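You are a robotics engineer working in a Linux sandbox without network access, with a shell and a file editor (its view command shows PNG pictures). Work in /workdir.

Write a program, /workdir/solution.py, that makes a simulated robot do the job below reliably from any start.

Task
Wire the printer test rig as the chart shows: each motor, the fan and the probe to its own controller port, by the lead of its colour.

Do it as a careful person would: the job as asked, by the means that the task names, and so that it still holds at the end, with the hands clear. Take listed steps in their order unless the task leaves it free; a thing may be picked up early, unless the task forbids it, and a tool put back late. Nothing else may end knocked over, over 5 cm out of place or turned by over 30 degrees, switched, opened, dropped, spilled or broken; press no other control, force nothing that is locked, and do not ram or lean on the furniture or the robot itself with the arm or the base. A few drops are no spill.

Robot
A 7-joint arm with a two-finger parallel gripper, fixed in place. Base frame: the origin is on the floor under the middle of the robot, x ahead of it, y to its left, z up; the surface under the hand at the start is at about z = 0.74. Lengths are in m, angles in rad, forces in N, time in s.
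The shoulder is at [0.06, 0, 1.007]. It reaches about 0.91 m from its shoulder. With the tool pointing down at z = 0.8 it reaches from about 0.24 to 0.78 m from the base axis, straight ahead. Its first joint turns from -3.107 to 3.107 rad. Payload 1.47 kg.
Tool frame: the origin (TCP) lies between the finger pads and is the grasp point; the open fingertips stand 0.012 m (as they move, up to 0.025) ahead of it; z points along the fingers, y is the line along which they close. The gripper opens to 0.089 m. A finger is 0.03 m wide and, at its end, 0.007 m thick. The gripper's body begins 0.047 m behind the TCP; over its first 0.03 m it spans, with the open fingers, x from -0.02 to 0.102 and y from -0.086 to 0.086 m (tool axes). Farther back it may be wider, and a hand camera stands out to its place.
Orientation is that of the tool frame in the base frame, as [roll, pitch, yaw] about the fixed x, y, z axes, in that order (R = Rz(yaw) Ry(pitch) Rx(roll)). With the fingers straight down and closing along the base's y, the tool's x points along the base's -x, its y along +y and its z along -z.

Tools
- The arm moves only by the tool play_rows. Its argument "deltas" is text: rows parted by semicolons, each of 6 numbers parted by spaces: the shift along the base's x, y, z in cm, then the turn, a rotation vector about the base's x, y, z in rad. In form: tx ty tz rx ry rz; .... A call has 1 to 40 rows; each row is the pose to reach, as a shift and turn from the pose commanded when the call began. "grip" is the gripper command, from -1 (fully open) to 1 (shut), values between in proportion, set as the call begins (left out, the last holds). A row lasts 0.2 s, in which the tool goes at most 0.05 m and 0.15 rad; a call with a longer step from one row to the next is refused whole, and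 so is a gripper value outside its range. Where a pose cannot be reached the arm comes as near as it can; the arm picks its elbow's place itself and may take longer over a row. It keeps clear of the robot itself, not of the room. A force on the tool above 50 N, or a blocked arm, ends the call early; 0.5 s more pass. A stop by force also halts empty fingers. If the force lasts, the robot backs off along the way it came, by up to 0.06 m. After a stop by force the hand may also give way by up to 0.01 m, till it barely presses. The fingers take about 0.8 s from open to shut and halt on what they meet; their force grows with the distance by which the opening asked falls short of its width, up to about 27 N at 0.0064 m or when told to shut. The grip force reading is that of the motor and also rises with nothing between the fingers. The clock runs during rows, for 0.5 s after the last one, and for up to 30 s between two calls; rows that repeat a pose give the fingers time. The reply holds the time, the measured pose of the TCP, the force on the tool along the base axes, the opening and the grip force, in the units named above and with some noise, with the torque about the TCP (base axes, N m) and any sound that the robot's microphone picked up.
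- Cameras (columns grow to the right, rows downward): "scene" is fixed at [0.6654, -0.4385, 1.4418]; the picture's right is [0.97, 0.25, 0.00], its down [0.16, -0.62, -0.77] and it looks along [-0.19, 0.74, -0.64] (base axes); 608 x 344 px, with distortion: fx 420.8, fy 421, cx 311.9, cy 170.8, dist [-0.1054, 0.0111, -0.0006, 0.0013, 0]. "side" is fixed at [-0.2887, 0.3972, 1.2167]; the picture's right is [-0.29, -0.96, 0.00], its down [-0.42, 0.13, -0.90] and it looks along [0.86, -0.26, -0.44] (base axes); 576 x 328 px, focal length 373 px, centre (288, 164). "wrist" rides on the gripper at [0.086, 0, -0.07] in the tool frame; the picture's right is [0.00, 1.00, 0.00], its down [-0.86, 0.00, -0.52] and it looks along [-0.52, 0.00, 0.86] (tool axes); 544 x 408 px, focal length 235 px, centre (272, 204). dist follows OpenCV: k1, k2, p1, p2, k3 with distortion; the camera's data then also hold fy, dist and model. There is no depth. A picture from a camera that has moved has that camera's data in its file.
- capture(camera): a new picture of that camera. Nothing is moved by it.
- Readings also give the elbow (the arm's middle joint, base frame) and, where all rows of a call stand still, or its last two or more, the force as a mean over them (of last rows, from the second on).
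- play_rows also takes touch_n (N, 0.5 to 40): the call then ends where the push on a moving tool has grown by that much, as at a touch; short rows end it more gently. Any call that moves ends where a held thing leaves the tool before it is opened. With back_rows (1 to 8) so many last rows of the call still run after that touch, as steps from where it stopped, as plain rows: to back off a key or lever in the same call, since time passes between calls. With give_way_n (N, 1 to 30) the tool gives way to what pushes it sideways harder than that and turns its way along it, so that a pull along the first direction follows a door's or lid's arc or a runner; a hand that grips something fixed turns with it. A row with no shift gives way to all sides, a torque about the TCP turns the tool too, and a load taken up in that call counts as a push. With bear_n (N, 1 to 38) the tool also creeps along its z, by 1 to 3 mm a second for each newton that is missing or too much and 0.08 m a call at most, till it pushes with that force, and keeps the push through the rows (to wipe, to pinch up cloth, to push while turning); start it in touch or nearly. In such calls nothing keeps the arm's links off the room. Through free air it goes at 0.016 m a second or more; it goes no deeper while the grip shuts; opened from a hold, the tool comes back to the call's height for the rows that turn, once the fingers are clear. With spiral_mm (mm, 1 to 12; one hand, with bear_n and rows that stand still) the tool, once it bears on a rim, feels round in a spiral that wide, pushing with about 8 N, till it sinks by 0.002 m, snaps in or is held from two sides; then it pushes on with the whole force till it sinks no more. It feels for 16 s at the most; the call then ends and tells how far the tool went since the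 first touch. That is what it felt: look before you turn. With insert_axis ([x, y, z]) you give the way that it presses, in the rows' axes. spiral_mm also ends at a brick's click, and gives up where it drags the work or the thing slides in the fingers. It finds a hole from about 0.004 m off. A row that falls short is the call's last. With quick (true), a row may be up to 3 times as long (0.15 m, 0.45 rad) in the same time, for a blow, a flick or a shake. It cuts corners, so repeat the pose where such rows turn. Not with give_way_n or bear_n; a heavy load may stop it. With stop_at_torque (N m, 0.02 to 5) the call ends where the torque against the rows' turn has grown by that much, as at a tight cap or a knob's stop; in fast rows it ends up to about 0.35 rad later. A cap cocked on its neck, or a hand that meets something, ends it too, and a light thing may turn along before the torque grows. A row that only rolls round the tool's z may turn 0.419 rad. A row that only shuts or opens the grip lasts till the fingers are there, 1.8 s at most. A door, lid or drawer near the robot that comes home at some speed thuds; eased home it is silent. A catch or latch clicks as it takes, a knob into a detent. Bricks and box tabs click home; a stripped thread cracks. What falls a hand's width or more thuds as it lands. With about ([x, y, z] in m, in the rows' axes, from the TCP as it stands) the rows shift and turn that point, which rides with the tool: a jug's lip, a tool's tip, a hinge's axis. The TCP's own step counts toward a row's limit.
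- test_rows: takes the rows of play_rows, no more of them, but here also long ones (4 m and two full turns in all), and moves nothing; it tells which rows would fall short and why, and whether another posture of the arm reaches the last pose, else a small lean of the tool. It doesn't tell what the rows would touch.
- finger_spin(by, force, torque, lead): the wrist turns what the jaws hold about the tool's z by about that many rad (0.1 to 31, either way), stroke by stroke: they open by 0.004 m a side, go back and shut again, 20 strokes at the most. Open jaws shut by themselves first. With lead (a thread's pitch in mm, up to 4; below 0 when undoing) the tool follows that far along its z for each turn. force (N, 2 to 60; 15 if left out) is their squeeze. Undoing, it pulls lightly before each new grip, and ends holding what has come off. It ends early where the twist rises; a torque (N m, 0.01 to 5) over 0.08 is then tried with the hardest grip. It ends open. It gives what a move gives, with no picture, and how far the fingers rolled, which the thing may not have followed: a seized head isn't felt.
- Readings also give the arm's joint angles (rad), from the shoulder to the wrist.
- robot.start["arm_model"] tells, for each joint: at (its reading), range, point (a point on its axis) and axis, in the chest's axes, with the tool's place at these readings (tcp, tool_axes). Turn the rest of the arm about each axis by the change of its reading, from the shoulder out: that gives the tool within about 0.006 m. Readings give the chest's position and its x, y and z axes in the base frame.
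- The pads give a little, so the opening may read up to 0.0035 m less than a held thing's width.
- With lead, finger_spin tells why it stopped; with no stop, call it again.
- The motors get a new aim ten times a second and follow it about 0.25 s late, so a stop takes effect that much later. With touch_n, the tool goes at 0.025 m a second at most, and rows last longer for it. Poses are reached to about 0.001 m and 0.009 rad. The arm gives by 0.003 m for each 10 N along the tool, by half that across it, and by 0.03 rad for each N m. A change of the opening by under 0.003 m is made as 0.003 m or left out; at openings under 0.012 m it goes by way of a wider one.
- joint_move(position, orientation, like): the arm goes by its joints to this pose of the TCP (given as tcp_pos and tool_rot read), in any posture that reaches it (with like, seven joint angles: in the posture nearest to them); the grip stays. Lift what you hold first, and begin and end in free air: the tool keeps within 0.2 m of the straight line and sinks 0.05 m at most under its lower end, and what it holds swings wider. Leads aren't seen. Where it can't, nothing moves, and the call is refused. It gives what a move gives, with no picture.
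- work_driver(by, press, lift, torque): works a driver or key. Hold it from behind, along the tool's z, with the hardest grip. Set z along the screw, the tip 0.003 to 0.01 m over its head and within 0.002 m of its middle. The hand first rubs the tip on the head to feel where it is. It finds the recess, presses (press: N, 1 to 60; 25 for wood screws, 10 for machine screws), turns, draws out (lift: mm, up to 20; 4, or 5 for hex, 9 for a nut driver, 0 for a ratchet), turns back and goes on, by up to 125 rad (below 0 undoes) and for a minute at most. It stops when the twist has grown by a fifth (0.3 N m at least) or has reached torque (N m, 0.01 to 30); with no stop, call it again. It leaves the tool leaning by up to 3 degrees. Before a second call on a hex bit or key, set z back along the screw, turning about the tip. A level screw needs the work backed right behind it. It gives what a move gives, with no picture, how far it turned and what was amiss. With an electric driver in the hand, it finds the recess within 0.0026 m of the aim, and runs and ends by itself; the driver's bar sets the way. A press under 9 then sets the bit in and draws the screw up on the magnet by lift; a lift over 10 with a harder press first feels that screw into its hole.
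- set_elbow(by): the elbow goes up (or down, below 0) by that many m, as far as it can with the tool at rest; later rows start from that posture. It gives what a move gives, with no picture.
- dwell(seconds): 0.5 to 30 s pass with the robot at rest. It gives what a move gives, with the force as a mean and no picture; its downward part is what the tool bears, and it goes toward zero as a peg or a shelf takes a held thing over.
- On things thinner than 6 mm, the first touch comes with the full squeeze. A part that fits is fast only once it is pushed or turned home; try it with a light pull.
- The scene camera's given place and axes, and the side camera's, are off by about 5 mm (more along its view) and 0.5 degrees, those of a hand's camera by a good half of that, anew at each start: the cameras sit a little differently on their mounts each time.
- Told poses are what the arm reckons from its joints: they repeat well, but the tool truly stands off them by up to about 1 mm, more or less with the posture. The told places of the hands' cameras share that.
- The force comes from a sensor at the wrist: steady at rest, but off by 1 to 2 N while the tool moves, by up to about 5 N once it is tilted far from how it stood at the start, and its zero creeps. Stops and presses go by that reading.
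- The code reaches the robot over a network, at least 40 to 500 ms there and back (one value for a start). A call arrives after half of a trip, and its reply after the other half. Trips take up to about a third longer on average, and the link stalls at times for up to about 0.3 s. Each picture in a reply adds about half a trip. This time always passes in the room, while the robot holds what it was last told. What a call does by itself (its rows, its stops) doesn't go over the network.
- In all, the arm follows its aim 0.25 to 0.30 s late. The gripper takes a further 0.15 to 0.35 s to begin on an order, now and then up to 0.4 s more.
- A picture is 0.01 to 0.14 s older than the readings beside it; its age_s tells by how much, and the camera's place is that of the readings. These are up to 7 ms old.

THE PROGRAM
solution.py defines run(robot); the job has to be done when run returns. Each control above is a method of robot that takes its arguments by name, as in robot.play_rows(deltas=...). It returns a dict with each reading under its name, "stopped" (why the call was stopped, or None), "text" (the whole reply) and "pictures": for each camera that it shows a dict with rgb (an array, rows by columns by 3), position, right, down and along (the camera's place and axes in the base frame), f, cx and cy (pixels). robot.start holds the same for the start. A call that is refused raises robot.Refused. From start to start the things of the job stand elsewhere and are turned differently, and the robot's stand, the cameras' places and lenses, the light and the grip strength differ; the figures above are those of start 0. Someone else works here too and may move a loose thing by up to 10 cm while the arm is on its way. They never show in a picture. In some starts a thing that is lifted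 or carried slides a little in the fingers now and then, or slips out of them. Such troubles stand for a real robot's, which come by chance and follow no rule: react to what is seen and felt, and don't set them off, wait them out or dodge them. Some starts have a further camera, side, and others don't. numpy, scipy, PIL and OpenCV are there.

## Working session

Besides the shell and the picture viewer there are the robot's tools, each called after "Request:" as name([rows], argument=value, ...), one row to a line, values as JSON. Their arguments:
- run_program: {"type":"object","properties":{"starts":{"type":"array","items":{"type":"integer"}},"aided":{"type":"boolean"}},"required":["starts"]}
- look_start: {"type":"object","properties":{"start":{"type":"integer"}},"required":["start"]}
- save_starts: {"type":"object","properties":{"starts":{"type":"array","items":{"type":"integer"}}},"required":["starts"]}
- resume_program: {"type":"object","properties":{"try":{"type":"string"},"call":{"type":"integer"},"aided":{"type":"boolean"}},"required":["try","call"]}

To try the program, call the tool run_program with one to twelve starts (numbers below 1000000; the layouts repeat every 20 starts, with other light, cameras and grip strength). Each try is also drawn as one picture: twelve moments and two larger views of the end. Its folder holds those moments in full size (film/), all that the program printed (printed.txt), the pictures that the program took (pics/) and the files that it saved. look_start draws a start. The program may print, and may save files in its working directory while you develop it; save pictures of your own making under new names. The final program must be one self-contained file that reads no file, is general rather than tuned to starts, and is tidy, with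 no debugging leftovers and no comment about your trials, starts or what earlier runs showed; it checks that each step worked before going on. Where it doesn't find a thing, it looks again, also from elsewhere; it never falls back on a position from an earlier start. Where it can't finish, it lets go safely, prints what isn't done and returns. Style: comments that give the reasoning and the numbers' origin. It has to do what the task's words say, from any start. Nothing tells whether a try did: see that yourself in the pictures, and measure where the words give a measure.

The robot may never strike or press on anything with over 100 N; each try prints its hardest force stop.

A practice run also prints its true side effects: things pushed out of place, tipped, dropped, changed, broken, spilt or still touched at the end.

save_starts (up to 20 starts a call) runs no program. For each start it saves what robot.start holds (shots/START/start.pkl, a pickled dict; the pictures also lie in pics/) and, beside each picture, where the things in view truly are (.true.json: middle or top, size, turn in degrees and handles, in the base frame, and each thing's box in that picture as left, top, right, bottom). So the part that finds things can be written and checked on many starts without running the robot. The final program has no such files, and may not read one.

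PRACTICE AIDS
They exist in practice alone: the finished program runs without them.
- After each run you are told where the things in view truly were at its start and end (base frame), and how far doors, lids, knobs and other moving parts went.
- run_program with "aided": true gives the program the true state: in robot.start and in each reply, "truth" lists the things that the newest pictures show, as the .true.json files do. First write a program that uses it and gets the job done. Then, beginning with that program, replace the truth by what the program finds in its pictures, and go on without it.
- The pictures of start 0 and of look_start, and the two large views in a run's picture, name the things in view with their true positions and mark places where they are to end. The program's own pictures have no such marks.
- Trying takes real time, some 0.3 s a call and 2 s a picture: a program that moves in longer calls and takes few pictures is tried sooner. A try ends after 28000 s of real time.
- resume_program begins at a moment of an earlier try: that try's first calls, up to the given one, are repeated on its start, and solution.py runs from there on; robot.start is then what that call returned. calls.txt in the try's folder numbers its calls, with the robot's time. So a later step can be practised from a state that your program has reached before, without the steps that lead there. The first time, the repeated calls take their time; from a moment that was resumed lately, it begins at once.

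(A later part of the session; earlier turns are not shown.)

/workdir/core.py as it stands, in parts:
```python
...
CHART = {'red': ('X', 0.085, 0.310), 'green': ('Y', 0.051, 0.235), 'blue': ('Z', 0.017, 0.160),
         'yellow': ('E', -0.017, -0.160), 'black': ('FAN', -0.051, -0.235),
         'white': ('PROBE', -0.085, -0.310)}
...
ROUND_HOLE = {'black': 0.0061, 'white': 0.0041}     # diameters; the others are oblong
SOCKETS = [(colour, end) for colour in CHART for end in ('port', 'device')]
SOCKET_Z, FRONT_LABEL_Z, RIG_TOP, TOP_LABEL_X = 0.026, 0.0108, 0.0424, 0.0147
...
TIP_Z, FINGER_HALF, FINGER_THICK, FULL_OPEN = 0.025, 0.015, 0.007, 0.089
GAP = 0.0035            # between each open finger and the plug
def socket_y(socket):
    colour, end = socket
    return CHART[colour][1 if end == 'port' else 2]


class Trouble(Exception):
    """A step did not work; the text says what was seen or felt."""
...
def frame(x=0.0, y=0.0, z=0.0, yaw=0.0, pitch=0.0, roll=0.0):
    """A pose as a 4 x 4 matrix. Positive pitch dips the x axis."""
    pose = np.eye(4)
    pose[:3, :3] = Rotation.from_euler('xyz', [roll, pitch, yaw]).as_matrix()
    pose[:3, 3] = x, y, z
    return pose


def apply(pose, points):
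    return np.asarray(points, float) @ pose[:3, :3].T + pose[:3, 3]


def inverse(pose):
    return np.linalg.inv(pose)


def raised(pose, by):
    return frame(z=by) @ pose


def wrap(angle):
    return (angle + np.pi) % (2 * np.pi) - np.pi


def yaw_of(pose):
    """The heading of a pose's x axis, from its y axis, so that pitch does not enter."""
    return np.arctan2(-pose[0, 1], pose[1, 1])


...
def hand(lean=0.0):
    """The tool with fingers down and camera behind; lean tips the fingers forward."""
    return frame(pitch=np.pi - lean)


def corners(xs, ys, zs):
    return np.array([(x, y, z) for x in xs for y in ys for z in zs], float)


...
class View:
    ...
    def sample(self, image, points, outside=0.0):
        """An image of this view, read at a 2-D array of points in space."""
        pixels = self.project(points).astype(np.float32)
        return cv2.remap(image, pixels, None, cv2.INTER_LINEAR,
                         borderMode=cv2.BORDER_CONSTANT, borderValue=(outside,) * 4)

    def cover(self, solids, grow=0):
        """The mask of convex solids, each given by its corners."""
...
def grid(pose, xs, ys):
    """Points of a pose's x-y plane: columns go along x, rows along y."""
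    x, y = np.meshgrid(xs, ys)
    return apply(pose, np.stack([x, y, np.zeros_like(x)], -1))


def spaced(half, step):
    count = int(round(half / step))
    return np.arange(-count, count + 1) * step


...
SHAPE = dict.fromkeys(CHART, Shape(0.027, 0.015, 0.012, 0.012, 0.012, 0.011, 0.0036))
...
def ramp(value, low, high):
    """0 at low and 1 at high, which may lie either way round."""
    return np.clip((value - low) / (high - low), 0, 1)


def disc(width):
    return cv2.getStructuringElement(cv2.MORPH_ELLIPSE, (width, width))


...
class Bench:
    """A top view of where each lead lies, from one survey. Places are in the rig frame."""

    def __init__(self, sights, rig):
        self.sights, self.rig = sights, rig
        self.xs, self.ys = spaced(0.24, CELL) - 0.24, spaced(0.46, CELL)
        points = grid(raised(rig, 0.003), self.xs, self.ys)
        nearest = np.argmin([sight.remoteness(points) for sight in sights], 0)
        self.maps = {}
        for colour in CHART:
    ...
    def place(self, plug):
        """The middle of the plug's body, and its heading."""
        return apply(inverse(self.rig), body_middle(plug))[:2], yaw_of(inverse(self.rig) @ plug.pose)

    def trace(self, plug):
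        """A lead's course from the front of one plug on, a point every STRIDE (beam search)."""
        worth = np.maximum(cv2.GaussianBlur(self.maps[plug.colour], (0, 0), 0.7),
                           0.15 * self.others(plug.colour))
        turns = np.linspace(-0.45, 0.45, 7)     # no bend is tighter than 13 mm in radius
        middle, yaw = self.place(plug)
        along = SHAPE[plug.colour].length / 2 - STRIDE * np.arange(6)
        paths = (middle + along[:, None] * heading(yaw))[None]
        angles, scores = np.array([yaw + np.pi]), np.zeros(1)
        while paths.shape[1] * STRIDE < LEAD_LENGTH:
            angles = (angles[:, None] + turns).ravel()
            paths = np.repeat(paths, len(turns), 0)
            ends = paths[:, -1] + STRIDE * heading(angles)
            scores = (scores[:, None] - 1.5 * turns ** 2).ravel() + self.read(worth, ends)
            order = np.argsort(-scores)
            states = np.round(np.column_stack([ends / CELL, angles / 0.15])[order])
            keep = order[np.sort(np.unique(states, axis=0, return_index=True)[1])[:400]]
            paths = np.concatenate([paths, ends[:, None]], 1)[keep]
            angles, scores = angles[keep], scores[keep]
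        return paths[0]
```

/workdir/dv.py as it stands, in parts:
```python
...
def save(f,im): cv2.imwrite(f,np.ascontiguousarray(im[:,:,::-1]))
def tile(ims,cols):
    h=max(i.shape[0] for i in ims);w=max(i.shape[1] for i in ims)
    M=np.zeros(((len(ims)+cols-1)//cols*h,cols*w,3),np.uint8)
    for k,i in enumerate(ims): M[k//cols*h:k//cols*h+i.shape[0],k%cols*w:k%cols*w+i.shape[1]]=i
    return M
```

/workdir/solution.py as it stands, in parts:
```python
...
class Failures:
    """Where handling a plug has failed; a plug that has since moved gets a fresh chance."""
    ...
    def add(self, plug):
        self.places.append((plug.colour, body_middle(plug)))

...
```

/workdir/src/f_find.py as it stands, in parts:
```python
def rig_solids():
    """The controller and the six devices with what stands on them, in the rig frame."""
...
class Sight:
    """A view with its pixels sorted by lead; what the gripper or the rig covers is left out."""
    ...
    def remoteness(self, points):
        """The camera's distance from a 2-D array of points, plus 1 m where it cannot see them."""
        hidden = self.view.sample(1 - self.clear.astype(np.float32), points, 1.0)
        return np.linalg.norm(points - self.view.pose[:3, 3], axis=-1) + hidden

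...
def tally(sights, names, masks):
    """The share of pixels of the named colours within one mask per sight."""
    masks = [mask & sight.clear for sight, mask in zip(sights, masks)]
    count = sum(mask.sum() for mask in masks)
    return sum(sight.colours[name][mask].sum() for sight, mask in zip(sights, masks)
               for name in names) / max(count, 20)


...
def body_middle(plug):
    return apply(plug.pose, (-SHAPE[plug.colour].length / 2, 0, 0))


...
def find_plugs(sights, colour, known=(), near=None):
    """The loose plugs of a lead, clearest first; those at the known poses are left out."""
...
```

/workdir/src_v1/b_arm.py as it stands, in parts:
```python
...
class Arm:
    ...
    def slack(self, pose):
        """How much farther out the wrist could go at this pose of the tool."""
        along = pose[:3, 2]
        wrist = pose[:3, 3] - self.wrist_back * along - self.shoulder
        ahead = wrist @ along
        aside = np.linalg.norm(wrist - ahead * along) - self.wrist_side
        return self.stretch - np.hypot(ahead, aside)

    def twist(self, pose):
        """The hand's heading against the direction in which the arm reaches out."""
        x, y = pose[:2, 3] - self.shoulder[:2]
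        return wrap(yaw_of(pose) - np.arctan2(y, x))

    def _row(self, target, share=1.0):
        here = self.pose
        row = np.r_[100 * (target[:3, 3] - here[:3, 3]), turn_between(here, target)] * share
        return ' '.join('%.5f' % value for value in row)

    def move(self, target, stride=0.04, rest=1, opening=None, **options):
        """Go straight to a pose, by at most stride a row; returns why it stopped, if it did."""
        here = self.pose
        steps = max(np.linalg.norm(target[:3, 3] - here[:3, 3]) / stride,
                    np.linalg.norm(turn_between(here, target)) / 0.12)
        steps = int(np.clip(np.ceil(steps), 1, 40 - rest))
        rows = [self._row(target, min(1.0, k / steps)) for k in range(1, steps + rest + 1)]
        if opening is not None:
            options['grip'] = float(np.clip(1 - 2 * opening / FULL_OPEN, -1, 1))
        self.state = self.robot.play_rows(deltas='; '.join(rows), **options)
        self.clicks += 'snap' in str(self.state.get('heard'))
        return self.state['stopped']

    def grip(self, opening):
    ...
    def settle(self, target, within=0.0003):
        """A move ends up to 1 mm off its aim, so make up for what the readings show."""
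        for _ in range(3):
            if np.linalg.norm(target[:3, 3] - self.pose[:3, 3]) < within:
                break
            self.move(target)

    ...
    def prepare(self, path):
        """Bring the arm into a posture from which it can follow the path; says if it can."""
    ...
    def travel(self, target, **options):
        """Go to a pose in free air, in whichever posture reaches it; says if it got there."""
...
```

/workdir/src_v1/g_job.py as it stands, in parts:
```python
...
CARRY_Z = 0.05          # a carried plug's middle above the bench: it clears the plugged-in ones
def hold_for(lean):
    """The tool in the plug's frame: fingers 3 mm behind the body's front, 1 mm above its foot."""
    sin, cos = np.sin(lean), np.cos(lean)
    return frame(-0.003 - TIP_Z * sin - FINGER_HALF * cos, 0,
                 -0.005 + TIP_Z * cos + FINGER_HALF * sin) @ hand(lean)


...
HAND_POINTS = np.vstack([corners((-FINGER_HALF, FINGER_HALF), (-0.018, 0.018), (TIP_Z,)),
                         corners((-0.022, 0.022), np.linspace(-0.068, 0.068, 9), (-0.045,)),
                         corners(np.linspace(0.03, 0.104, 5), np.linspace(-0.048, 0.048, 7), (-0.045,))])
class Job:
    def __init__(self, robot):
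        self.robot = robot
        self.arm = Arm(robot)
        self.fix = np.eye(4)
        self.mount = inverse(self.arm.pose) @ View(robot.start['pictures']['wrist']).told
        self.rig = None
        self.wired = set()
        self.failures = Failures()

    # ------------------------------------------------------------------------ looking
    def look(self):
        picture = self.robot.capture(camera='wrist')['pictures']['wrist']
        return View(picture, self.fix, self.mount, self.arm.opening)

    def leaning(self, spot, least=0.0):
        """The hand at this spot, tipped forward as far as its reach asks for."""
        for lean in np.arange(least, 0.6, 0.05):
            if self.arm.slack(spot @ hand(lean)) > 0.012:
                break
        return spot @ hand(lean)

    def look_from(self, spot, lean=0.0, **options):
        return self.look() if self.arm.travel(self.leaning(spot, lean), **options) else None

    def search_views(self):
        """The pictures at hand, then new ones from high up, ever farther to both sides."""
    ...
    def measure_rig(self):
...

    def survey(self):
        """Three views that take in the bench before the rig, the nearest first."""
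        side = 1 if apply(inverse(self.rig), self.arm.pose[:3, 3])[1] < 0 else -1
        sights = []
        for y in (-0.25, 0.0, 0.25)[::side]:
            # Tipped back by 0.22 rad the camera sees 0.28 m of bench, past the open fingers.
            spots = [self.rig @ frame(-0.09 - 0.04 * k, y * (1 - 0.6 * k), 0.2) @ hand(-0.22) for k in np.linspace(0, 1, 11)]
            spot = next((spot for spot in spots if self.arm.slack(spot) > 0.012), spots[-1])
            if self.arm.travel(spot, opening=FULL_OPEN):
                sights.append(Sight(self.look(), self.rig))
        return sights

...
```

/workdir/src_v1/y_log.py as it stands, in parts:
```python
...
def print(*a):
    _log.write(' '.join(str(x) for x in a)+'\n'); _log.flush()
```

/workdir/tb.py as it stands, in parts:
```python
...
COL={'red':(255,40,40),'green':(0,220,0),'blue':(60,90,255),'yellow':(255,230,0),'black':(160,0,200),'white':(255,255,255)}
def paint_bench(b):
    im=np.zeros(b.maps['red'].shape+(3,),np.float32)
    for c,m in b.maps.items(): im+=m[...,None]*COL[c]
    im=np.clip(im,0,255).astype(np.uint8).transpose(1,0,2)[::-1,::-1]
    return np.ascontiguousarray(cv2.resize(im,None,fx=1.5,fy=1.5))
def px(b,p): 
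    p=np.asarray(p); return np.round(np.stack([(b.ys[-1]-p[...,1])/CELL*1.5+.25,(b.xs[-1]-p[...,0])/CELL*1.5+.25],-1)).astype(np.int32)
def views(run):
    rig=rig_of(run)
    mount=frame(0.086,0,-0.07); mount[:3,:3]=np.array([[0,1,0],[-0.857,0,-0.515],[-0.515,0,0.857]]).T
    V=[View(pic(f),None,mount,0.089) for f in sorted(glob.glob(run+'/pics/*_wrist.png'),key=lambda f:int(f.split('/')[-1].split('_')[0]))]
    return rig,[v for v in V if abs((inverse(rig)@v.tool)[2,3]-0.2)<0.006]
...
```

View /workdir/v/a.png

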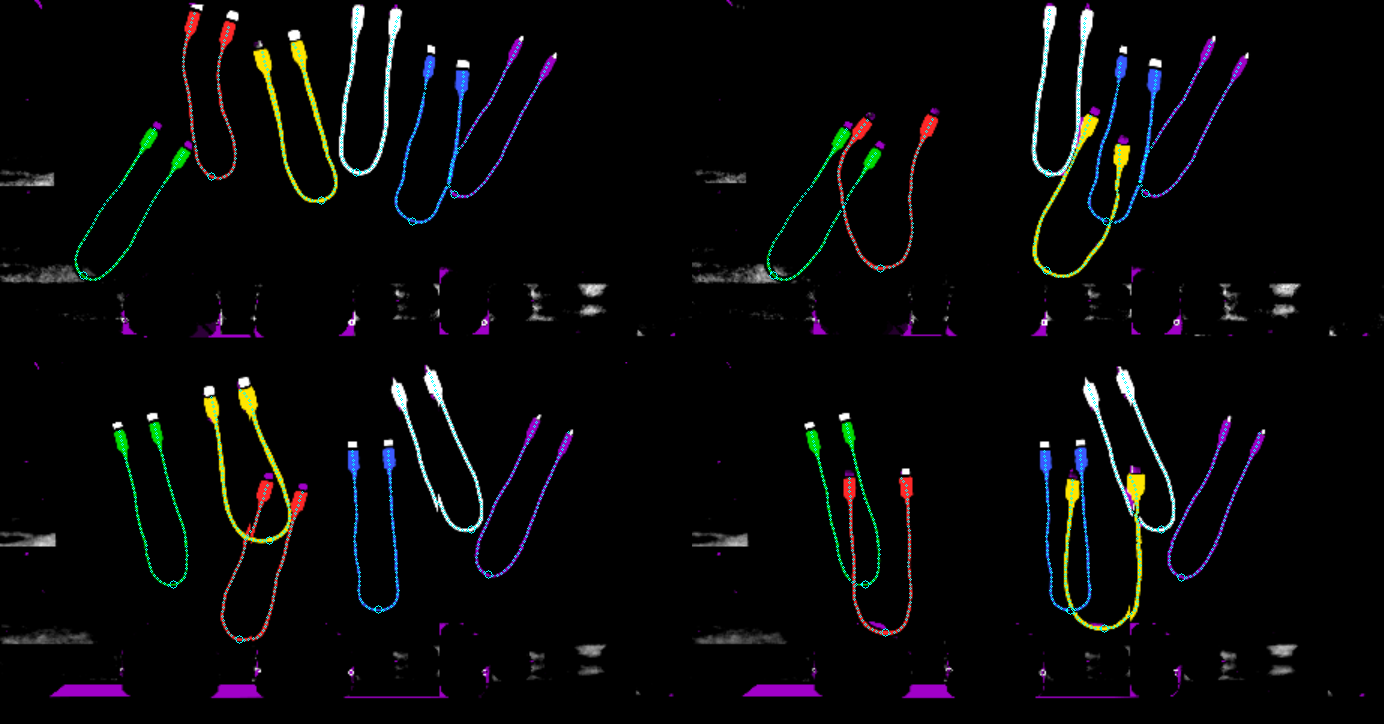

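```bash
cd /workdir && cat > src/g_plan.py <<'E'


# ---------------------------------------------------------------------------- the bench

LEAD_LENGTH = 0.46              # between the fronts of a lead's two plug bodies
CELL, STRIDE = 0.002, 0.006     # the grain of the top view, and of a traced cable
EDGE_X, EDGE_Y = -0.33, 0.39    # the bench's front and left edges, in the rig frame

# A way to lay a lead afresh. grip and drop are frames on the bench, with x the way that the
# cable runs out from the fingers; bent says that it is held by its bend, both ends hanging.
Relay = namedtuple('Relay', 'cost colour grip drop length bent')


def heading(angle):
    return np.stack([np.cos(angle), np.sin(angle)], -1)


class Bench:
    """A top view of where each lead lies, from one survey. Places are in the rig frame."""

    def __init__(self, sights, rig):
        self.sights, self.rig = sights, rig
        self.xs, self.ys = spaced(0.24, CELL) - 0.24, spaced(0.46, CELL)
        points = grid(raised(rig, 0.003), self.xs, self.ys)
        nearest = np.argmin([sight.remoteness(points) for sight in sights], 0)
        self.maps = {}
        for colour in CHART:
            top = np.choose(nearest, [sight.view.sample(sight.colours[colour] * sight.clear, points)
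                                      for sight in sights])
            # What is wider than two plugs, or faint, is the floor or the robot's foot.
            self.maps[colour] = ramp(cv2.morphologyEx(top, cv2.MORPH_TOPHAT, disc(17)), 0.35, 0.75)

    def cells(self, points):
        return ((np.asarray(points)[..., :2] - (self.xs[0], self.ys[0])) / CELL).astype(np.float32)

    def read(self, image, points):
        cells = self.cells(points)
        values = cv2.remap(image, cells.reshape(1, -1, 2), None, cv2.INTER_LINEAR)
        return values.reshape(cells.shape[:-1])

    def others(self, colour):
        return np.max([self.maps[other] for other in CHART if other != colour], 0)

    def place(self, plug):
        """The middle of the plug's body, and its heading."""
        return apply(inverse(self.rig), body_middle(plug))[:2], yaw_of(inverse(self.rig) @ plug.pose)

    def trace(self, plug):
        """A lead's course from the front of one plug on, a point every STRIDE (beam search)."""
        worth = np.maximum(cv2.GaussianBlur(self.maps[plug.colour], (0, 0), 0.7),
                           0.15 * self.others(plug.colour))
        turns = np.linspace(-0.45, 0.45, 7)     # no bend is tighter than 13 mm in radius
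        middle, yaw = self.place(plug)
        along = SHAPE[plug.colour].length / 2 - STRIDE * np.arange(6)
        paths = (middle + along[:, None] * heading(yaw))[None]
        angles, scores = np.array([yaw + np.pi]), np.zeros(1)
        while (paths.shape[1] - 1) * STRIDE < LEAD_LENGTH:
            angles = (angles[:, None] + turns).ravel()
            paths = np.repeat(paths, len(turns), 0)
            ends = paths[:, -1] + STRIDE * heading(angles)
            scores = (scores[:, None] - 1.5 * turns ** 2).ravel() + self.read(worth, ends)
            order = np.argsort(-scores)
            states = np.round(np.column_stack([ends / CELL, angles / 0.15])[order])
            keep = order[np.sort(np.unique(states, axis=0, return_index=True)[1])[:400]]
            paths = np.concatenate([paths, ends[:, None]], 1)[keep]
            angles, scores = angles[keep], scores[keep]
        return paths[0]

    def courses(self, plugs):
        """Trace each lead that has a loose plug; off the bench, only these courses count."""
        courses = {colour: max((self.trace(plug) for plug in found),
                               key=lambda course: self.read(self.maps[colour], course).sum())
                   for colour, found in plugs.items() if found}
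        for colour in CHART:
            keep = np.float32((self.xs > EDGE_X + 0.02) & (self.ys[:, None] < EDGE_Y - 0.01))
            if colour in courses:
                cv2.polylines(keep, [np.int32(self.cells(courses[colour]) + 0.5)], False, 1.0, 5)
            self.maps[colour] = self.maps[colour] * keep
        return courses

    def beyond_reach(self, points):
        """How far points lie outside the ring that the hand reaches pointing down (as told)."""
        radius = np.linalg.norm(points @ self.rig[:2, :2].T + self.rig[:2, 3], axis=-1)
        return np.maximum(np.maximum(0.25 - radius, radius - 0.76), 0)

    def crowded(self, plug):
        """Whether another plug lies where the fingers would land beside this one."""
        thick = cv2.morphologyEx(np.max(list(self.maps.values()), 0), cv2.MORPH_OPEN, disc(5))
        inner = SHAPE[plug.colour].width / 2 + GAP
        lands = np.linspace(inner + 0.001, inner + FINGER_THICK, 4)
        points = grid(inverse(self.rig) @ plug.pose, spaced(FINGER_HALF, CELL) - 0.02, np.r_[-lands, lands])
        return self.read(thick, points).mean() > 0.08

    def cable_grip(self, colour, course, ideal, span, avoid):
        """Where to take a cable, near the ideal index of its course: (cost, index, frame)."""
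        others, options = self.others(colour), []
        for index in range(*span):
            piece = course[index - 2:index + 3]         # about a finger's width
            middle, (dx, dy) = piece.mean(0), piece[0] - piece[-1]
            pose = frame(*middle, yaw=np.arctan2(dy, dx))
            clutter = self.read(others, grid(pose, spaced(0.018, CELL), spaced(0.018, CELL))).mean()
            far = np.vstack([course[:index - 7], course[index + 8:]])
            # One cable right across makes a clutter of 0.11; it would be gripped as well.
            options.append((STRIDE * abs(index - ideal) + 3 * clutter + 5 * self.beyond_reach(middle)
                            + 0.3 * (np.linalg.norm(far - middle, axis=1).min() < 0.022)
                            + 0.15 * (1 - self.read(self.maps[colour], piece).mean())
                            + 0.1 * sum(np.linalg.norm(middle - spot) < 0.02 for spot in avoid),
                            index, pose))
        return min(options, key=lambda option: option[0])

    def landing(self, colour, offsets, goals, tether):
        """Where to lay a held cable down so that its plugs come to lie on bare wood.

        offsets are the plugs' places as seen from the fingers and goals their sockets' y, both
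        from right to left; tether is None or a wired socket's y and the cable left to it.
        """
        others = self.others(colour)
        others = others + cv2.morphologyEx(others, cv2.MORPH_OPEN, disc(5))     # plugs count twice
        # The plug with the fingers beside it needs 36 mm; it lands to within about 12 mm.
        clutter = cv2.blur(cv2.blur(others, (19, 15)), (11, 13))
        x, y = np.meshgrid(np.arange(-0.36, -0.1, 0.005), spaced(0.34, 0.005))
        hands, options = np.column_stack([x.ravel(), y.ravel()]), []
        for yaw in spaced(0.6, 0.15):
            cost = 0.08 * abs(yaw) + 5 * self.beyond_reach(hands)
            if tether:
                cost += 5 * np.maximum(np.linalg.norm(hands - (0, tether[0]), axis=1) - tether[1], 0)
            for offset, goal in zip(offsets, goals):
                spots = hands + frame(yaw=yaw)[:2, :2] @ offset
                cost += (1.5 * self.read(clutter, spots) + 5 * self.beyond_reach(spots)
                         + 0.5 * abs(spots[:, 1] - goal) + 0.25 * abs(spots[:, 0] + 0.1)
                         + 5 * np.maximum(spots[:, 0] + 0.075, 0) + 5 * np.maximum(abs(spots[:, 1]) - 0.33, 0))
            options.append((cost.min(), frame(*hands[cost.argmin()], yaw=yaw)))
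        cost, pose = min(options, key=lambda option: option[0])
        # The plugs cannot be nearer to their sockets than the spread of the laid lead allows.
        return cost - 0.5 * abs(np.ptp(goals) - np.ptp([offset[1] for offset in offsets])), pose

    def relay(self, colour, course, sockets, avoid):
        """The best way to lift a lead, or its one loose end, and lay it before its sockets."""
        goals, last = sorted(socket_y(socket) for socket in sockets), len(course) - 1
        bent = len(sockets) == 2
        if bent:
            cost, index, grip = self.cable_grip(colour, course, last / 2, (22, last - 21), avoid)
            # The lead keeps the sense of its U, or its plugs would land upside down.
            x, y = (course - course[0]).T
            sense = np.sign(x[:-1] @ y[1:] - y[:-1] @ x[1:])
            grip = grip @ frame(yaw=-sense * np.pi / 2)
            # Laid down, the U is 78 mm wide, and its bend takes up 33 mm of each strand.
            offsets = [(STRIDE * index - 0.046, 0.039 * sense),
                       (STRIDE * (last - index) - 0.046, -0.039 * sense)]
            offsets, tether = sorted(offsets, key=lambda offset: offset[1]), None
        else:
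            cost, index, grip = self.cable_grip(colour, course, 12, (10, 30), avoid)
            offsets = [(STRIDE * index - 0.018, 0.0)]
            tether = sum(CHART[colour][1:]) - goals[0], STRIDE * (last - index) - 0.09
        more, drop = self.landing(colour, offsets, goals, tether)
        # A lead that lies over this one is likely to be dragged along.
        covered = STRIDE * self.read(self.others(colour), course).sum()
        length = max(offset[0] for offset in offsets) + 0.035
        return Relay(cost + more + 3 * covered, colour, grip, drop, length, bent)

    def wiring(self, plugs, sockets):
        """Which of a freshly laid lead's plugs goes first, and to which socket."""
        if len(plugs) == 1:
            return plugs[0], sockets[0]
        ahead = sum(heading(self.place(plug)[1]) for plug in plugs)
        plugs = sorted(plugs, key=lambda plug: self.place(plug)[0] @ (-ahead[1], ahead[0]))
        sockets = sorted(sockets, key=socket_y)

        def cost(index):
            x, y = self.place(plugs[1 - index])[0]
            beyond = (2 * index - 1) * (socket_y(sockets[index]) - y)
            # The first plug must not pass its twin, and should drag it as little as can be.
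            return np.hypot(x, beyond) + 1.0 * (beyond < 0.03)

        index = min((0, 1), key=cost)
        return plugs[index], sockets[index]
E
python3 - <<'E'
s=open('/workdir/src/g_job.py').read()
head=s[:s.index('    def survey(self):')]
head=head.replace('''fingers 3 mm behind the body's front''','''fingers 5 mm behind the body's front''').replace('frame(-0.003 - TIP_Z','frame(-0.005 - TIP_Z')
head=head.replace('''        self.failures = Failures()
''','''        self.failures = dict.fromkeys(CHART, 0)
        self.failed_grips = []
''')
head=head.replace('''    def leaning(self, spot, least=0.0):
        """The hand at this spot, tipped forward as far as its reach asks for."""
        for lean in np.arange(least, 0.6, 0.05):
            if self.arm.slack(spot @ hand(lean)) > 0.012:
                break
        return spot @ hand(lean)

    def look_from(self, spot, lean=0.0, **options):
        return self.look() if self.arm.travel(self.leaning(spot, lean), **options) else None
''','''    def look_from(self, spot, lean=0.0, **options):
        reached = self.arm.travel(self.arm.reaching(spot @ hand(lean)), **options)
        return self.look() if reached else None
''')
body='''    def survey(self, spots):
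        """Look at the bench from above these places of it."""
        sights = []
        for x, y in spots:
            # Tipped back by 0.22 rad the camera sees 0.28 m of bench, past the open fingers.
            poses = [self.rig @ frame(x - 0.04 * k, y * (1 - 0.6 * k), 0.2) @ hand(-0.22)
                     for k in np.linspace(0, 1, 11)]
            pose = next((pose for pose in poses if self.arm.slack(pose) > 0.012), poses[-1])
            if self.arm.travel(pose, opening=FULL_OPEN):
                sights.append(Sight(self.look(), self.rig))
        if not sights:
            raise Trouble('the arm cannot look at the bench')
        return Bench(sights, self.rig)

    def survey_all(self):
        side = 0.25 if apply(inverse(self.rig), self.arm.pose[:3, 3])[1] > 0 else -0.25
        return self.survey([(-0.09, side), (-0.25, side), (-0.25, 0), (-0.09, 0),
                            (-0.09, -side), (-0.25, -side)])

    def seat(self, socket):
        return self.rig @ frame(0, socket_y(socket), SOCKET_Z)

    def open_sockets(self, colour):
        return [socket for socket in SOCKETS if socket[0] == colour and socket not in self.wired]

    def loose_plugs(self, sights, colour, near=None):
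        seats = [self.seat(socket) for socket in self.wired if socket[0] == colour]
        return find_plugs(sights, colour, seats, near)[:2 - len(seats)] if len(seats) < 2 else []

    def close_look(self, plug):
        """The plug as seen from just above; it is followed if it has been moved a little."""
        for _ in range(3):
            poses = (self.arm.reaching(raised(plug.pose, up) @ hand()) for up in (0.075, 0.115))
            pose = next((pose for pose in poses if self.clear_of_rig(pose)), None)
            if pose is None or not self.arm.travel(pose, opening=0.05):
                raise Trouble('the arm cannot look at the plug')
            found = self.loose_plugs([Sight(self.look(), self.rig)], plug.colour, body_middle(plug))
            if not found:
                raise Trouble('the plug is no longer where it was')
            last, plug = plug, min(found, key=lambda other: np.linalg.norm(body_middle(other) - body_middle(plug)))
            if np.linalg.norm(plug.pose[:3, 3] - last.pose[:3, 3]) < 0.008:
                break
        return plug

    # ------------------------------------------------------------------------ holding

    def clear_of_rig(self, pose):
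        points = apply(inverse(self.rig) @ pose, HAND_POINTS)
        return not any(((points > solid.min(0)) & (points < solid.max(0))).all(1).any() for solid in rig_solids())

    def choose_hold(self, plug, socket):
        """The plainest way to take a plug to its socket: the hold, and the plug's final pose.

        The hand may lean forward for reach, and a round plug may go in rolled.
        """
        rolls = spaced(0.4, 0.1) if plug.colour in ROUND_HOLE else (0,)
        options = sorted(((lean, roll) for lean in np.arange(0, 0.53, 0.04) for roll in rolls),
                         key=lambda option: option[0] + 0.6 * abs(option[1]))
        for margin in (0.02, 0.006):
            for lean, roll in options:
                hold, seat = hold_for(lean), self.seat(socket) @ frame(roll=roll)
                poses = [plug.pose @ hold, raised(plug.pose, CARRY_Z) @ hold, seat @ frame(0.003) @ hold]
                if all(self.arm.slack(pose) > margin and self.clear_of_rig(pose) for pose in poses):
                    return hold, seat
        raise Trouble('the plug is out of reach')

    def holds(self, width):
        # The pads give, so a thing reads up to 2 mm thinner; a second cable would add 3 mm.
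        return abs(self.arm.opening - width) < 0.002

    def carry(self, target, width):
        """Move a held thing, but never tug: a seated plug may let go at 5 N."""
        stopped = self.arm.move(target, touch_n=5)
        if not self.holds(width):
            raise Trouble('it has slipped out of the fingers %s' % self.arm.opening)
        if stopped:
            raise Trouble('the lead is caught: %s' % stopped[:90])

    def let_go(self, opening):
        self.arm.grip(opening)
        self.arm.move(raised(self.arm.pose, 0.05))

    def note(self, *args):
        pass

    # ------------------------------------------------------------------------ laying a lead out

    def relay_path(self, relay):
        """The hand's poses: over the cable, on it, lifted clear, and round a quarter circle down."""
        grip, drop, length = self.rig @ relay.grip, self.rig @ relay.drop, relay.length
        top = length + 0.07         # the plugs then hang 0.05 m over the bench
        # The lead is lifted well inside the bench's edge, in case it slips.
        inward = self.rig @ frame(max(EDGE_X + 0.09 - relay.grip[0, 3], 0), 0, top) @ relay.grip
        spots = [raised(grip, 0.03), raised(grip, -0.007), inward, drop @ frame(length, 0, top)]
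        spots += [drop @ frame(length * (1 - np.sin(angle)), 0, 0.012 + length * np.cos(angle))
                  for angle in (0.3, 0.8, 1.2, np.pi / 2)]
        paths = [[self.arm.reaching(spot @ frame(z=TIP_Z, yaw=yaw + relay.bent * np.pi / 2) @ hand())
                  for spot in spots] for yaw in (0, np.pi)]
        for path in sorted(paths, key=self.arm.winding):
            if self.arm.prepare(path):
                return path
        raise Trouble('no posture lifts the lead')

    def lay_out(self, relay):
        """Lift a lead out from among the others and lay it on top, before its own sockets."""
        arm, width = self.arm, 0.0035       # what the fingers read on a cable
        over, grip, *way = self.relay_path(relay)
        try:
            arm.move(raised(over, 0.04), opening=0.018)
            arm.move(over)
            # The aim is under the bench's level, for a bend that droops beyond its edge.
            if arm.move(grip, touch_n=3):
                arm.move(raised(arm.pose, 0.0007))
            arm.grip(0)
            print('  cable', round(arm.pose[2, 3] - grip[2, 3] - 0.007, 4), arm.opening)
            if not self.holds(width):
                raise Trouble('the fingers did not get the cable alone')
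            for pose in way:
                self.carry(pose, width)
        except Trouble:
            if self.holds(width):
                arm.move(over, touch_n=8)
            raise
        finally:
            self.let_go(0.022)

    # ------------------------------------------------------------------------ plugging in

    def pick(self, plug, grasp):
        """Close the fingers on a plug; returns how much higher than planned they hold it."""
        arm, width = self.arm, SHAPE[plug.colour].width
        arm.move(raised(grasp, 0.03), opening=width + 2 * GAP, rest=2)
        stopped = arm.move(grasp, touch_n=4)
        if arm.pose[2, 3] - grasp[2, 3] > 0.005:
            raise Trouble('the fingers landed on something %.4f' % (arm.pose[2, 3] - grasp[2, 3]))
        if stopped:
            arm.move(raised(arm.pose, 0.001))
        arm.grip(0)
        if arm.opening > width + 0.002:
            # Most likely a cable beside the plug is caught too; pass over its 4 mm.
            print('  wide', arm.opening)
            arm.grip(width + 2 * GAP)
            arm.move(raised(grasp, 0.0045))
            arm.grip(0)
        high = arm.pose[2, 3] - grasp[2, 3]
        print('  grip', bool(stopped), round(high, 4), arm.opening)
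        if not self.holds(width):
            raise Trouble('the fingers did not get the plug alone')
        return high

    def depth(self, seat, hold):
        """How far the front of the held plug's body is past the socket's face."""
        return (inverse(seat) @ self.arm.pose @ inverse(hold))[0, 3]

    def push(self, seat, hold, zero, clicks):
        """Push along the socket's axis in small steps till the plug clicks; says if it did.

        The arm gives about 0.5 mm per newton, and not straight back, so each step also
        takes away the side load, which would wedge the plug.
        """
        arm, axes = self.arm, seat[:3, :3]
        log = []
        for _ in range(20):
            along, *across = axes.T @ (arm.force - zero)
            log.append('%.1f:%.0f,%.0f,%.0f' % (1000 * self.depth(seat, hold), along, *across))
            # Fits take up to 35 N. 4 mm past its seat the plug is sliding in the fingers.
            if arm.clicks > clicks or -along > 41 or self.depth(seat, hold) > 0.004:
                break
            if arm.nudge(axes @ (np.clip((44 + along) / 6000, 0.0015, 0.003), *np.multiply(across, 0.0002))):
                break
        for _ in range(4):
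            if np.linalg.norm(arm.force - zero) < 4:
                break
            arm.nudge(0.0003 * (arm.force - zero))
        print('  push', arm.clicks > clicks, ' '.join(log))
        return arm.clicks > clicks

    def insert(self, shape, seat, hold):
        """Feel the held plug into its socket and push it home."""
        arm = self.arm
        before = seat @ frame(-shape.nose - 0.007) @ hold
        self.carry(before, shape.width)
        arm.settle(before)
        self.note('before', hold)
        zero, clicks = arm.force, arm.clicks
        arm.move(seat @ frame(-shape.nose + 0.005) @ hold, touch_n=3)
        touched = self.depth(seat, hold)
        arm.move(arm.pose, rest=2, bear_n=12, spiral_mm=4, insert_axis=[float(value) for value in seat[:3, 0]])
        print('  touch %.1f -> %.1f' % (1000 * touched, 1000 * self.depth(seat, hold)), str(arm.state['stopped'])[17:90])
        if self.depth(seat, hold) < min(touched + 0.0018, -shape.nose + 0.004):
            self.note('failed', hold)
            raise Trouble('the plug does not find its socket')
        if self.push(seat, hold, zero, clicks):
            return
        # It slides in the fingers: take it by the sleeve, where they bear on the body's back.
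        self.note('short', hold)
        behind = frame(-shape.length + 0.005) @ hold
        back = frame(*(-seat[:3, 0] * (shape.length + self.depth(seat, hold) + 0.003))) @ arm.pose
        arm.grip(shape.width + 2 * GAP)
        arm.move(back, touch_n=6)
        arm.grip(0.008)
        if not self.push(seat, behind, zero, clicks):
            self.note('failed', hold)
            # Take it out again, so that it can be tried afresh.
            arm.grip(shape.width + 2 * GAP)
            arm.move(frame(*(-seat[:3, 0] * (self.depth(seat, hold) + 0.003))) @ arm.pose, touch_n=6)
            arm.grip(0)
            raise Trouble('the plug does not click home')

    def put_back(self, shape, hold):
        """Lay a plug that is still held on the bench, clear of the sockets."""
        here = inverse(self.rig) @ self.arm.pose @ inverse(hold)
        x, y, z = here[:3, 3]
        self.arm.move(self.rig @ frame(min(x, -shape.nose - 0.012) - x) @ here @ hold, touch_n=35)
        self.arm.move(self.rig @ frame(min(x, -0.06), y, 0.0065, yaw_of(here)) @ hold, touch_n=4)

    def plug_in(self, plug, socket):
        plug, shape = self.close_look(plug), SHAPE[plug.colour]
        hold, seat = self.choose_hold(plug, socket)
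        grasp = plug.pose @ hold
        lifted = raised(grasp, CARRY_Z - 0.006)
        above = raised(seat @ frame(-shape.nose - 0.014), CARRY_Z - SOCKET_Z)
        if not self.arm.prepare([lifted, grasp, lifted, above @ hold, seat @ hold]):
            raise Trouble('no posture carries the plug to its socket')
        self.arm.move(lifted)
        try:
            hold = raised(hold, self.pick(plug, grasp))
            self.carry(lifted, shape.width)
            self.carry(above @ hold, shape.width)
            self.insert(shape, seat, hold)
        except Trouble:
            if self.holds(shape.width):
                self.put_back(shape, hold)
            raise
        finally:
            self.let_go(shape.width + 2 * GAP)
        self.wired.add(socket)

    # ------------------------------------------------------------------------ the whole

    def wire_lead(self, relay):
        """Lay a lead out, then plug in what is loose of it."""
        try:
            self.lay_out(relay)
        except Trouble:
            self.failed_grips.append(relay.grip[:2, 3])
            raise
        x, y, _ = apply(relay.drop, (relay.length, 0, 0))
        while self.open_sockets(relay.colour):
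            bench, sockets = self.survey([(min(x, -0.09), y)]), self.open_sockets(relay.colour)
            plugs = self.loose_plugs(bench.sights, relay.colour)
            print('  plugs', [(bench.place(plug)[0].round(3), round(np.degrees(bench.place(plug)[1])), bool(plug.free), bool(bench.crowded(plug))) for plug in plugs])
            if len(plugs) < len(sockets) or any(bench.crowded(plug) for plug in plugs):
                raise Trouble('a plug does not lie free')
            plug, socket = bench.wiring(plugs, sockets)
            print('WIRE', socket[1])
            self.plug_in(plug, socket)

    def wire_all(self):
        for count in range(20):
            bench = self.survey_all()
            fills = {socket: seat_fill(bench.sights, socket[0], self.seat(socket)) for socket in SOCKETS}
            print('SURVEY', count, round(self.arm.state['time']), ' '.join('%s%.1f' % ('*' * (s in self.wired), f) for s, f in fills.items()))
            if len(self.wired) == len(SOCKETS):
                break
            courses = bench.courses({colour: self.loose_plugs(bench.sights, colour) for colour in CHART})
            relays = [bench.relay(colour, course, self.open_sockets(colour), self.failed_grips)
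                      for colour, course in courses.items()]
            if not relays:
                raise Trouble('no loose plug is in sight')
            # A half wired lead comes first, unless it has failed again and again.
            relay = min(relays, key=lambda relay: relay.cost + 0.1 * self.failures[relay.colour] + 0.4 * relay.bent)
            print('  costs', {r.colour[:3]: round(float(r.cost), 2) for r in relays})
            print('LAY', relay.colour, 'bend' if relay.bent else 'end', relay.grip[:2, 3], round(np.degrees(yaw_of(relay.grip))), '->', relay.drop[:2, 3], round(np.degrees(yaw_of(relay.drop))), round(relay.length, 3))
            try:
                self.wire_lead(relay)
            except Trouble as trouble:
                print('TROUBLE', trouble)
                self.failures[relay.colour] += 1
'''
open('/workdir/src/g_job.py','w').write(head+body)
def sub(f,a,b):
    s=open(f).read(); assert a in s,(f,a); open(f,'w').write(s.replace(a,b))
sub('/workdir/src/b_arm.py','''    def _row(self''','''    def winding(self, path):
        """How far joint 7 gets from the middle of its range along a path; its limit is near pi."""
        turns = np.unwrap([wrap(self.twist(pose) - np.pi) for pose in path])
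        return abs(turns - 2 * np.pi * np.round(turns.mean() / (2 * np.pi))).max()

    def reaching(self, pose):
        """The pose with the fingers tipped outward as far as the arm's reach asks for."""
        x, y = pose[:2, 3] - self.shoulder[:2]
        outward = frame(*pose[:3, 3], np.arctan2(y, x))
        for lean in np.arange(0, 0.6, 0.04):
            tipped = outward @ frame(pitch=-lean) @ inverse(outward) @ pose
            if self.slack(tipped) > 0.012:
                break
        return tipped

    def _row(self''')
sub('/workdir/src/b_arm.py','''        self.state = self.robot.play_rows(deltas='; '.join(rows), **options)
        self.clicks += 'snap' in str(self.state.get('heard'))
        return self.state['stopped']
''','''        return self._play(rows, **options)

    def nudge(self, shift):
        """Shift the arm's aim; under load that is not where the tool is."""
        return self._play(['%.5f %.5f %.5f 0 0 0' % tuple(100 * shift)] * 2)

    def _play(self, rows, **options):
        self.state = self.robot.play_rows(deltas='; '.join(rows), **options)
        self.clicks += 'snap' in str(self.state.get('heard'))
        return self.state['stopped']
''')
open('/workdir/src/f_find.py','a').write('''

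def seat_fill(sights, colour, seat):
    """How much of a seated plug's rear end shows the lead's colour, in the two best views."""
    rear = apply(seat, corners((-0.034, -0.02), (-0.003, 0.003), (-0.002, 0.003)))
    sights = sorted(sights, key=lambda sight: sight.remoteness(rear.mean(0)[None, None])[0, 0])[:2]
    return tally(sights, [colour], [sight.view.cover([rear]) for sight in sights])
''')
E
cat > src/z_dev.py <<'E'

import pickle
np.set_printoptions(precision=3,suppress=True,linewidth=200)
def run(robot):
    j=Job(robot); N=[]; B=[]
    def note(what,hold):
        v=j.look(); N.append(dict(what=what,hold=hold,view=v.__dict__,rig=j.rig,state={k:x for k,x in j.arm.state.items() if k!='pictures'}))
    j.note=note
    try:
        j.measure_rig(); print('rig',j.rig[:3,3],yaw_of(j.rig)); pickle.dump((j.rig,j.fix,j.mount),open('cal.pkl','wb')); j.wire_all()
        print('DONE',len(j.wired),j.arm.state['time'])
    except Exception:
        import traceback; print(traceback.format_exc())
    pickle.dump(N,open('notes.pkl','wb'))
E
sh build.sh
cat > tc.py <<'E'
from tb import *
def show(b,S,wired=()):
    P={c:find_plugs(S,c,[b.rig@frame(0,socket_y(s),SOCKET_Z) for s in wired if s[0]==c])[:2-sum(s[0]==c for s in wired)] for c in CHART}
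    C=b.courses(P); im=paint_bench(b)
    for c,course in C.items():
        r=b.relay(c,course,[s for s in SOCKETS if s[0]==c and s not in wired],[])
        cv2.polylines(im,[px(b,course)],False,(0,200,200),1)
        cv2.polylines(im,[px(b,apply(r.grip,[(-.01,.015,0),(.01,.015,0),(.03,0,0),(.01,-.015,0),(-.01,-.015,0)]))],True,COL[c],1)
        cv2.polylines(im,[px(b,apply(r.drop,[(r.length-.035,.039,0),(0,.02,0),(0,-.02,0),(r.length-.035,-.039,0)]))],False,COL[c],1)
        print(c[:3],'%.2f'%r.cost,end='; ')
    print(); return im
if __name__=='__main__':
    ims=[]
    for run in ('runs/011_start0','runs/011_start5'):
        rig,V=views(run)
        for k in (0,3):
            S=[Sight(v,rig) for v in V[6*k:6*k+6]]; ims.append(show(Bench(S,rig),S))
    save('v/a.png',tile(ims,2))
E
time python3 tc.py
```

```text
red 0.01; gre 0.11; blu 0.11; yel 0.12; bla 0.21; whi 0.06; 
red 0.01; gre 0.03; blu 0.06; yel 0.14; bla 0.20; whi 0.08; 
red 0.03; gre 0.05; blu 0.04; yel 0.14; bla 0.04; whi 0.02; 
red 0.00; gre 0.08; blu 0.06; yel 0.07; bla 0.04; whi 0.05; 
real	0m27.829s
user	0m26.898s
sys	0m0.621s
```

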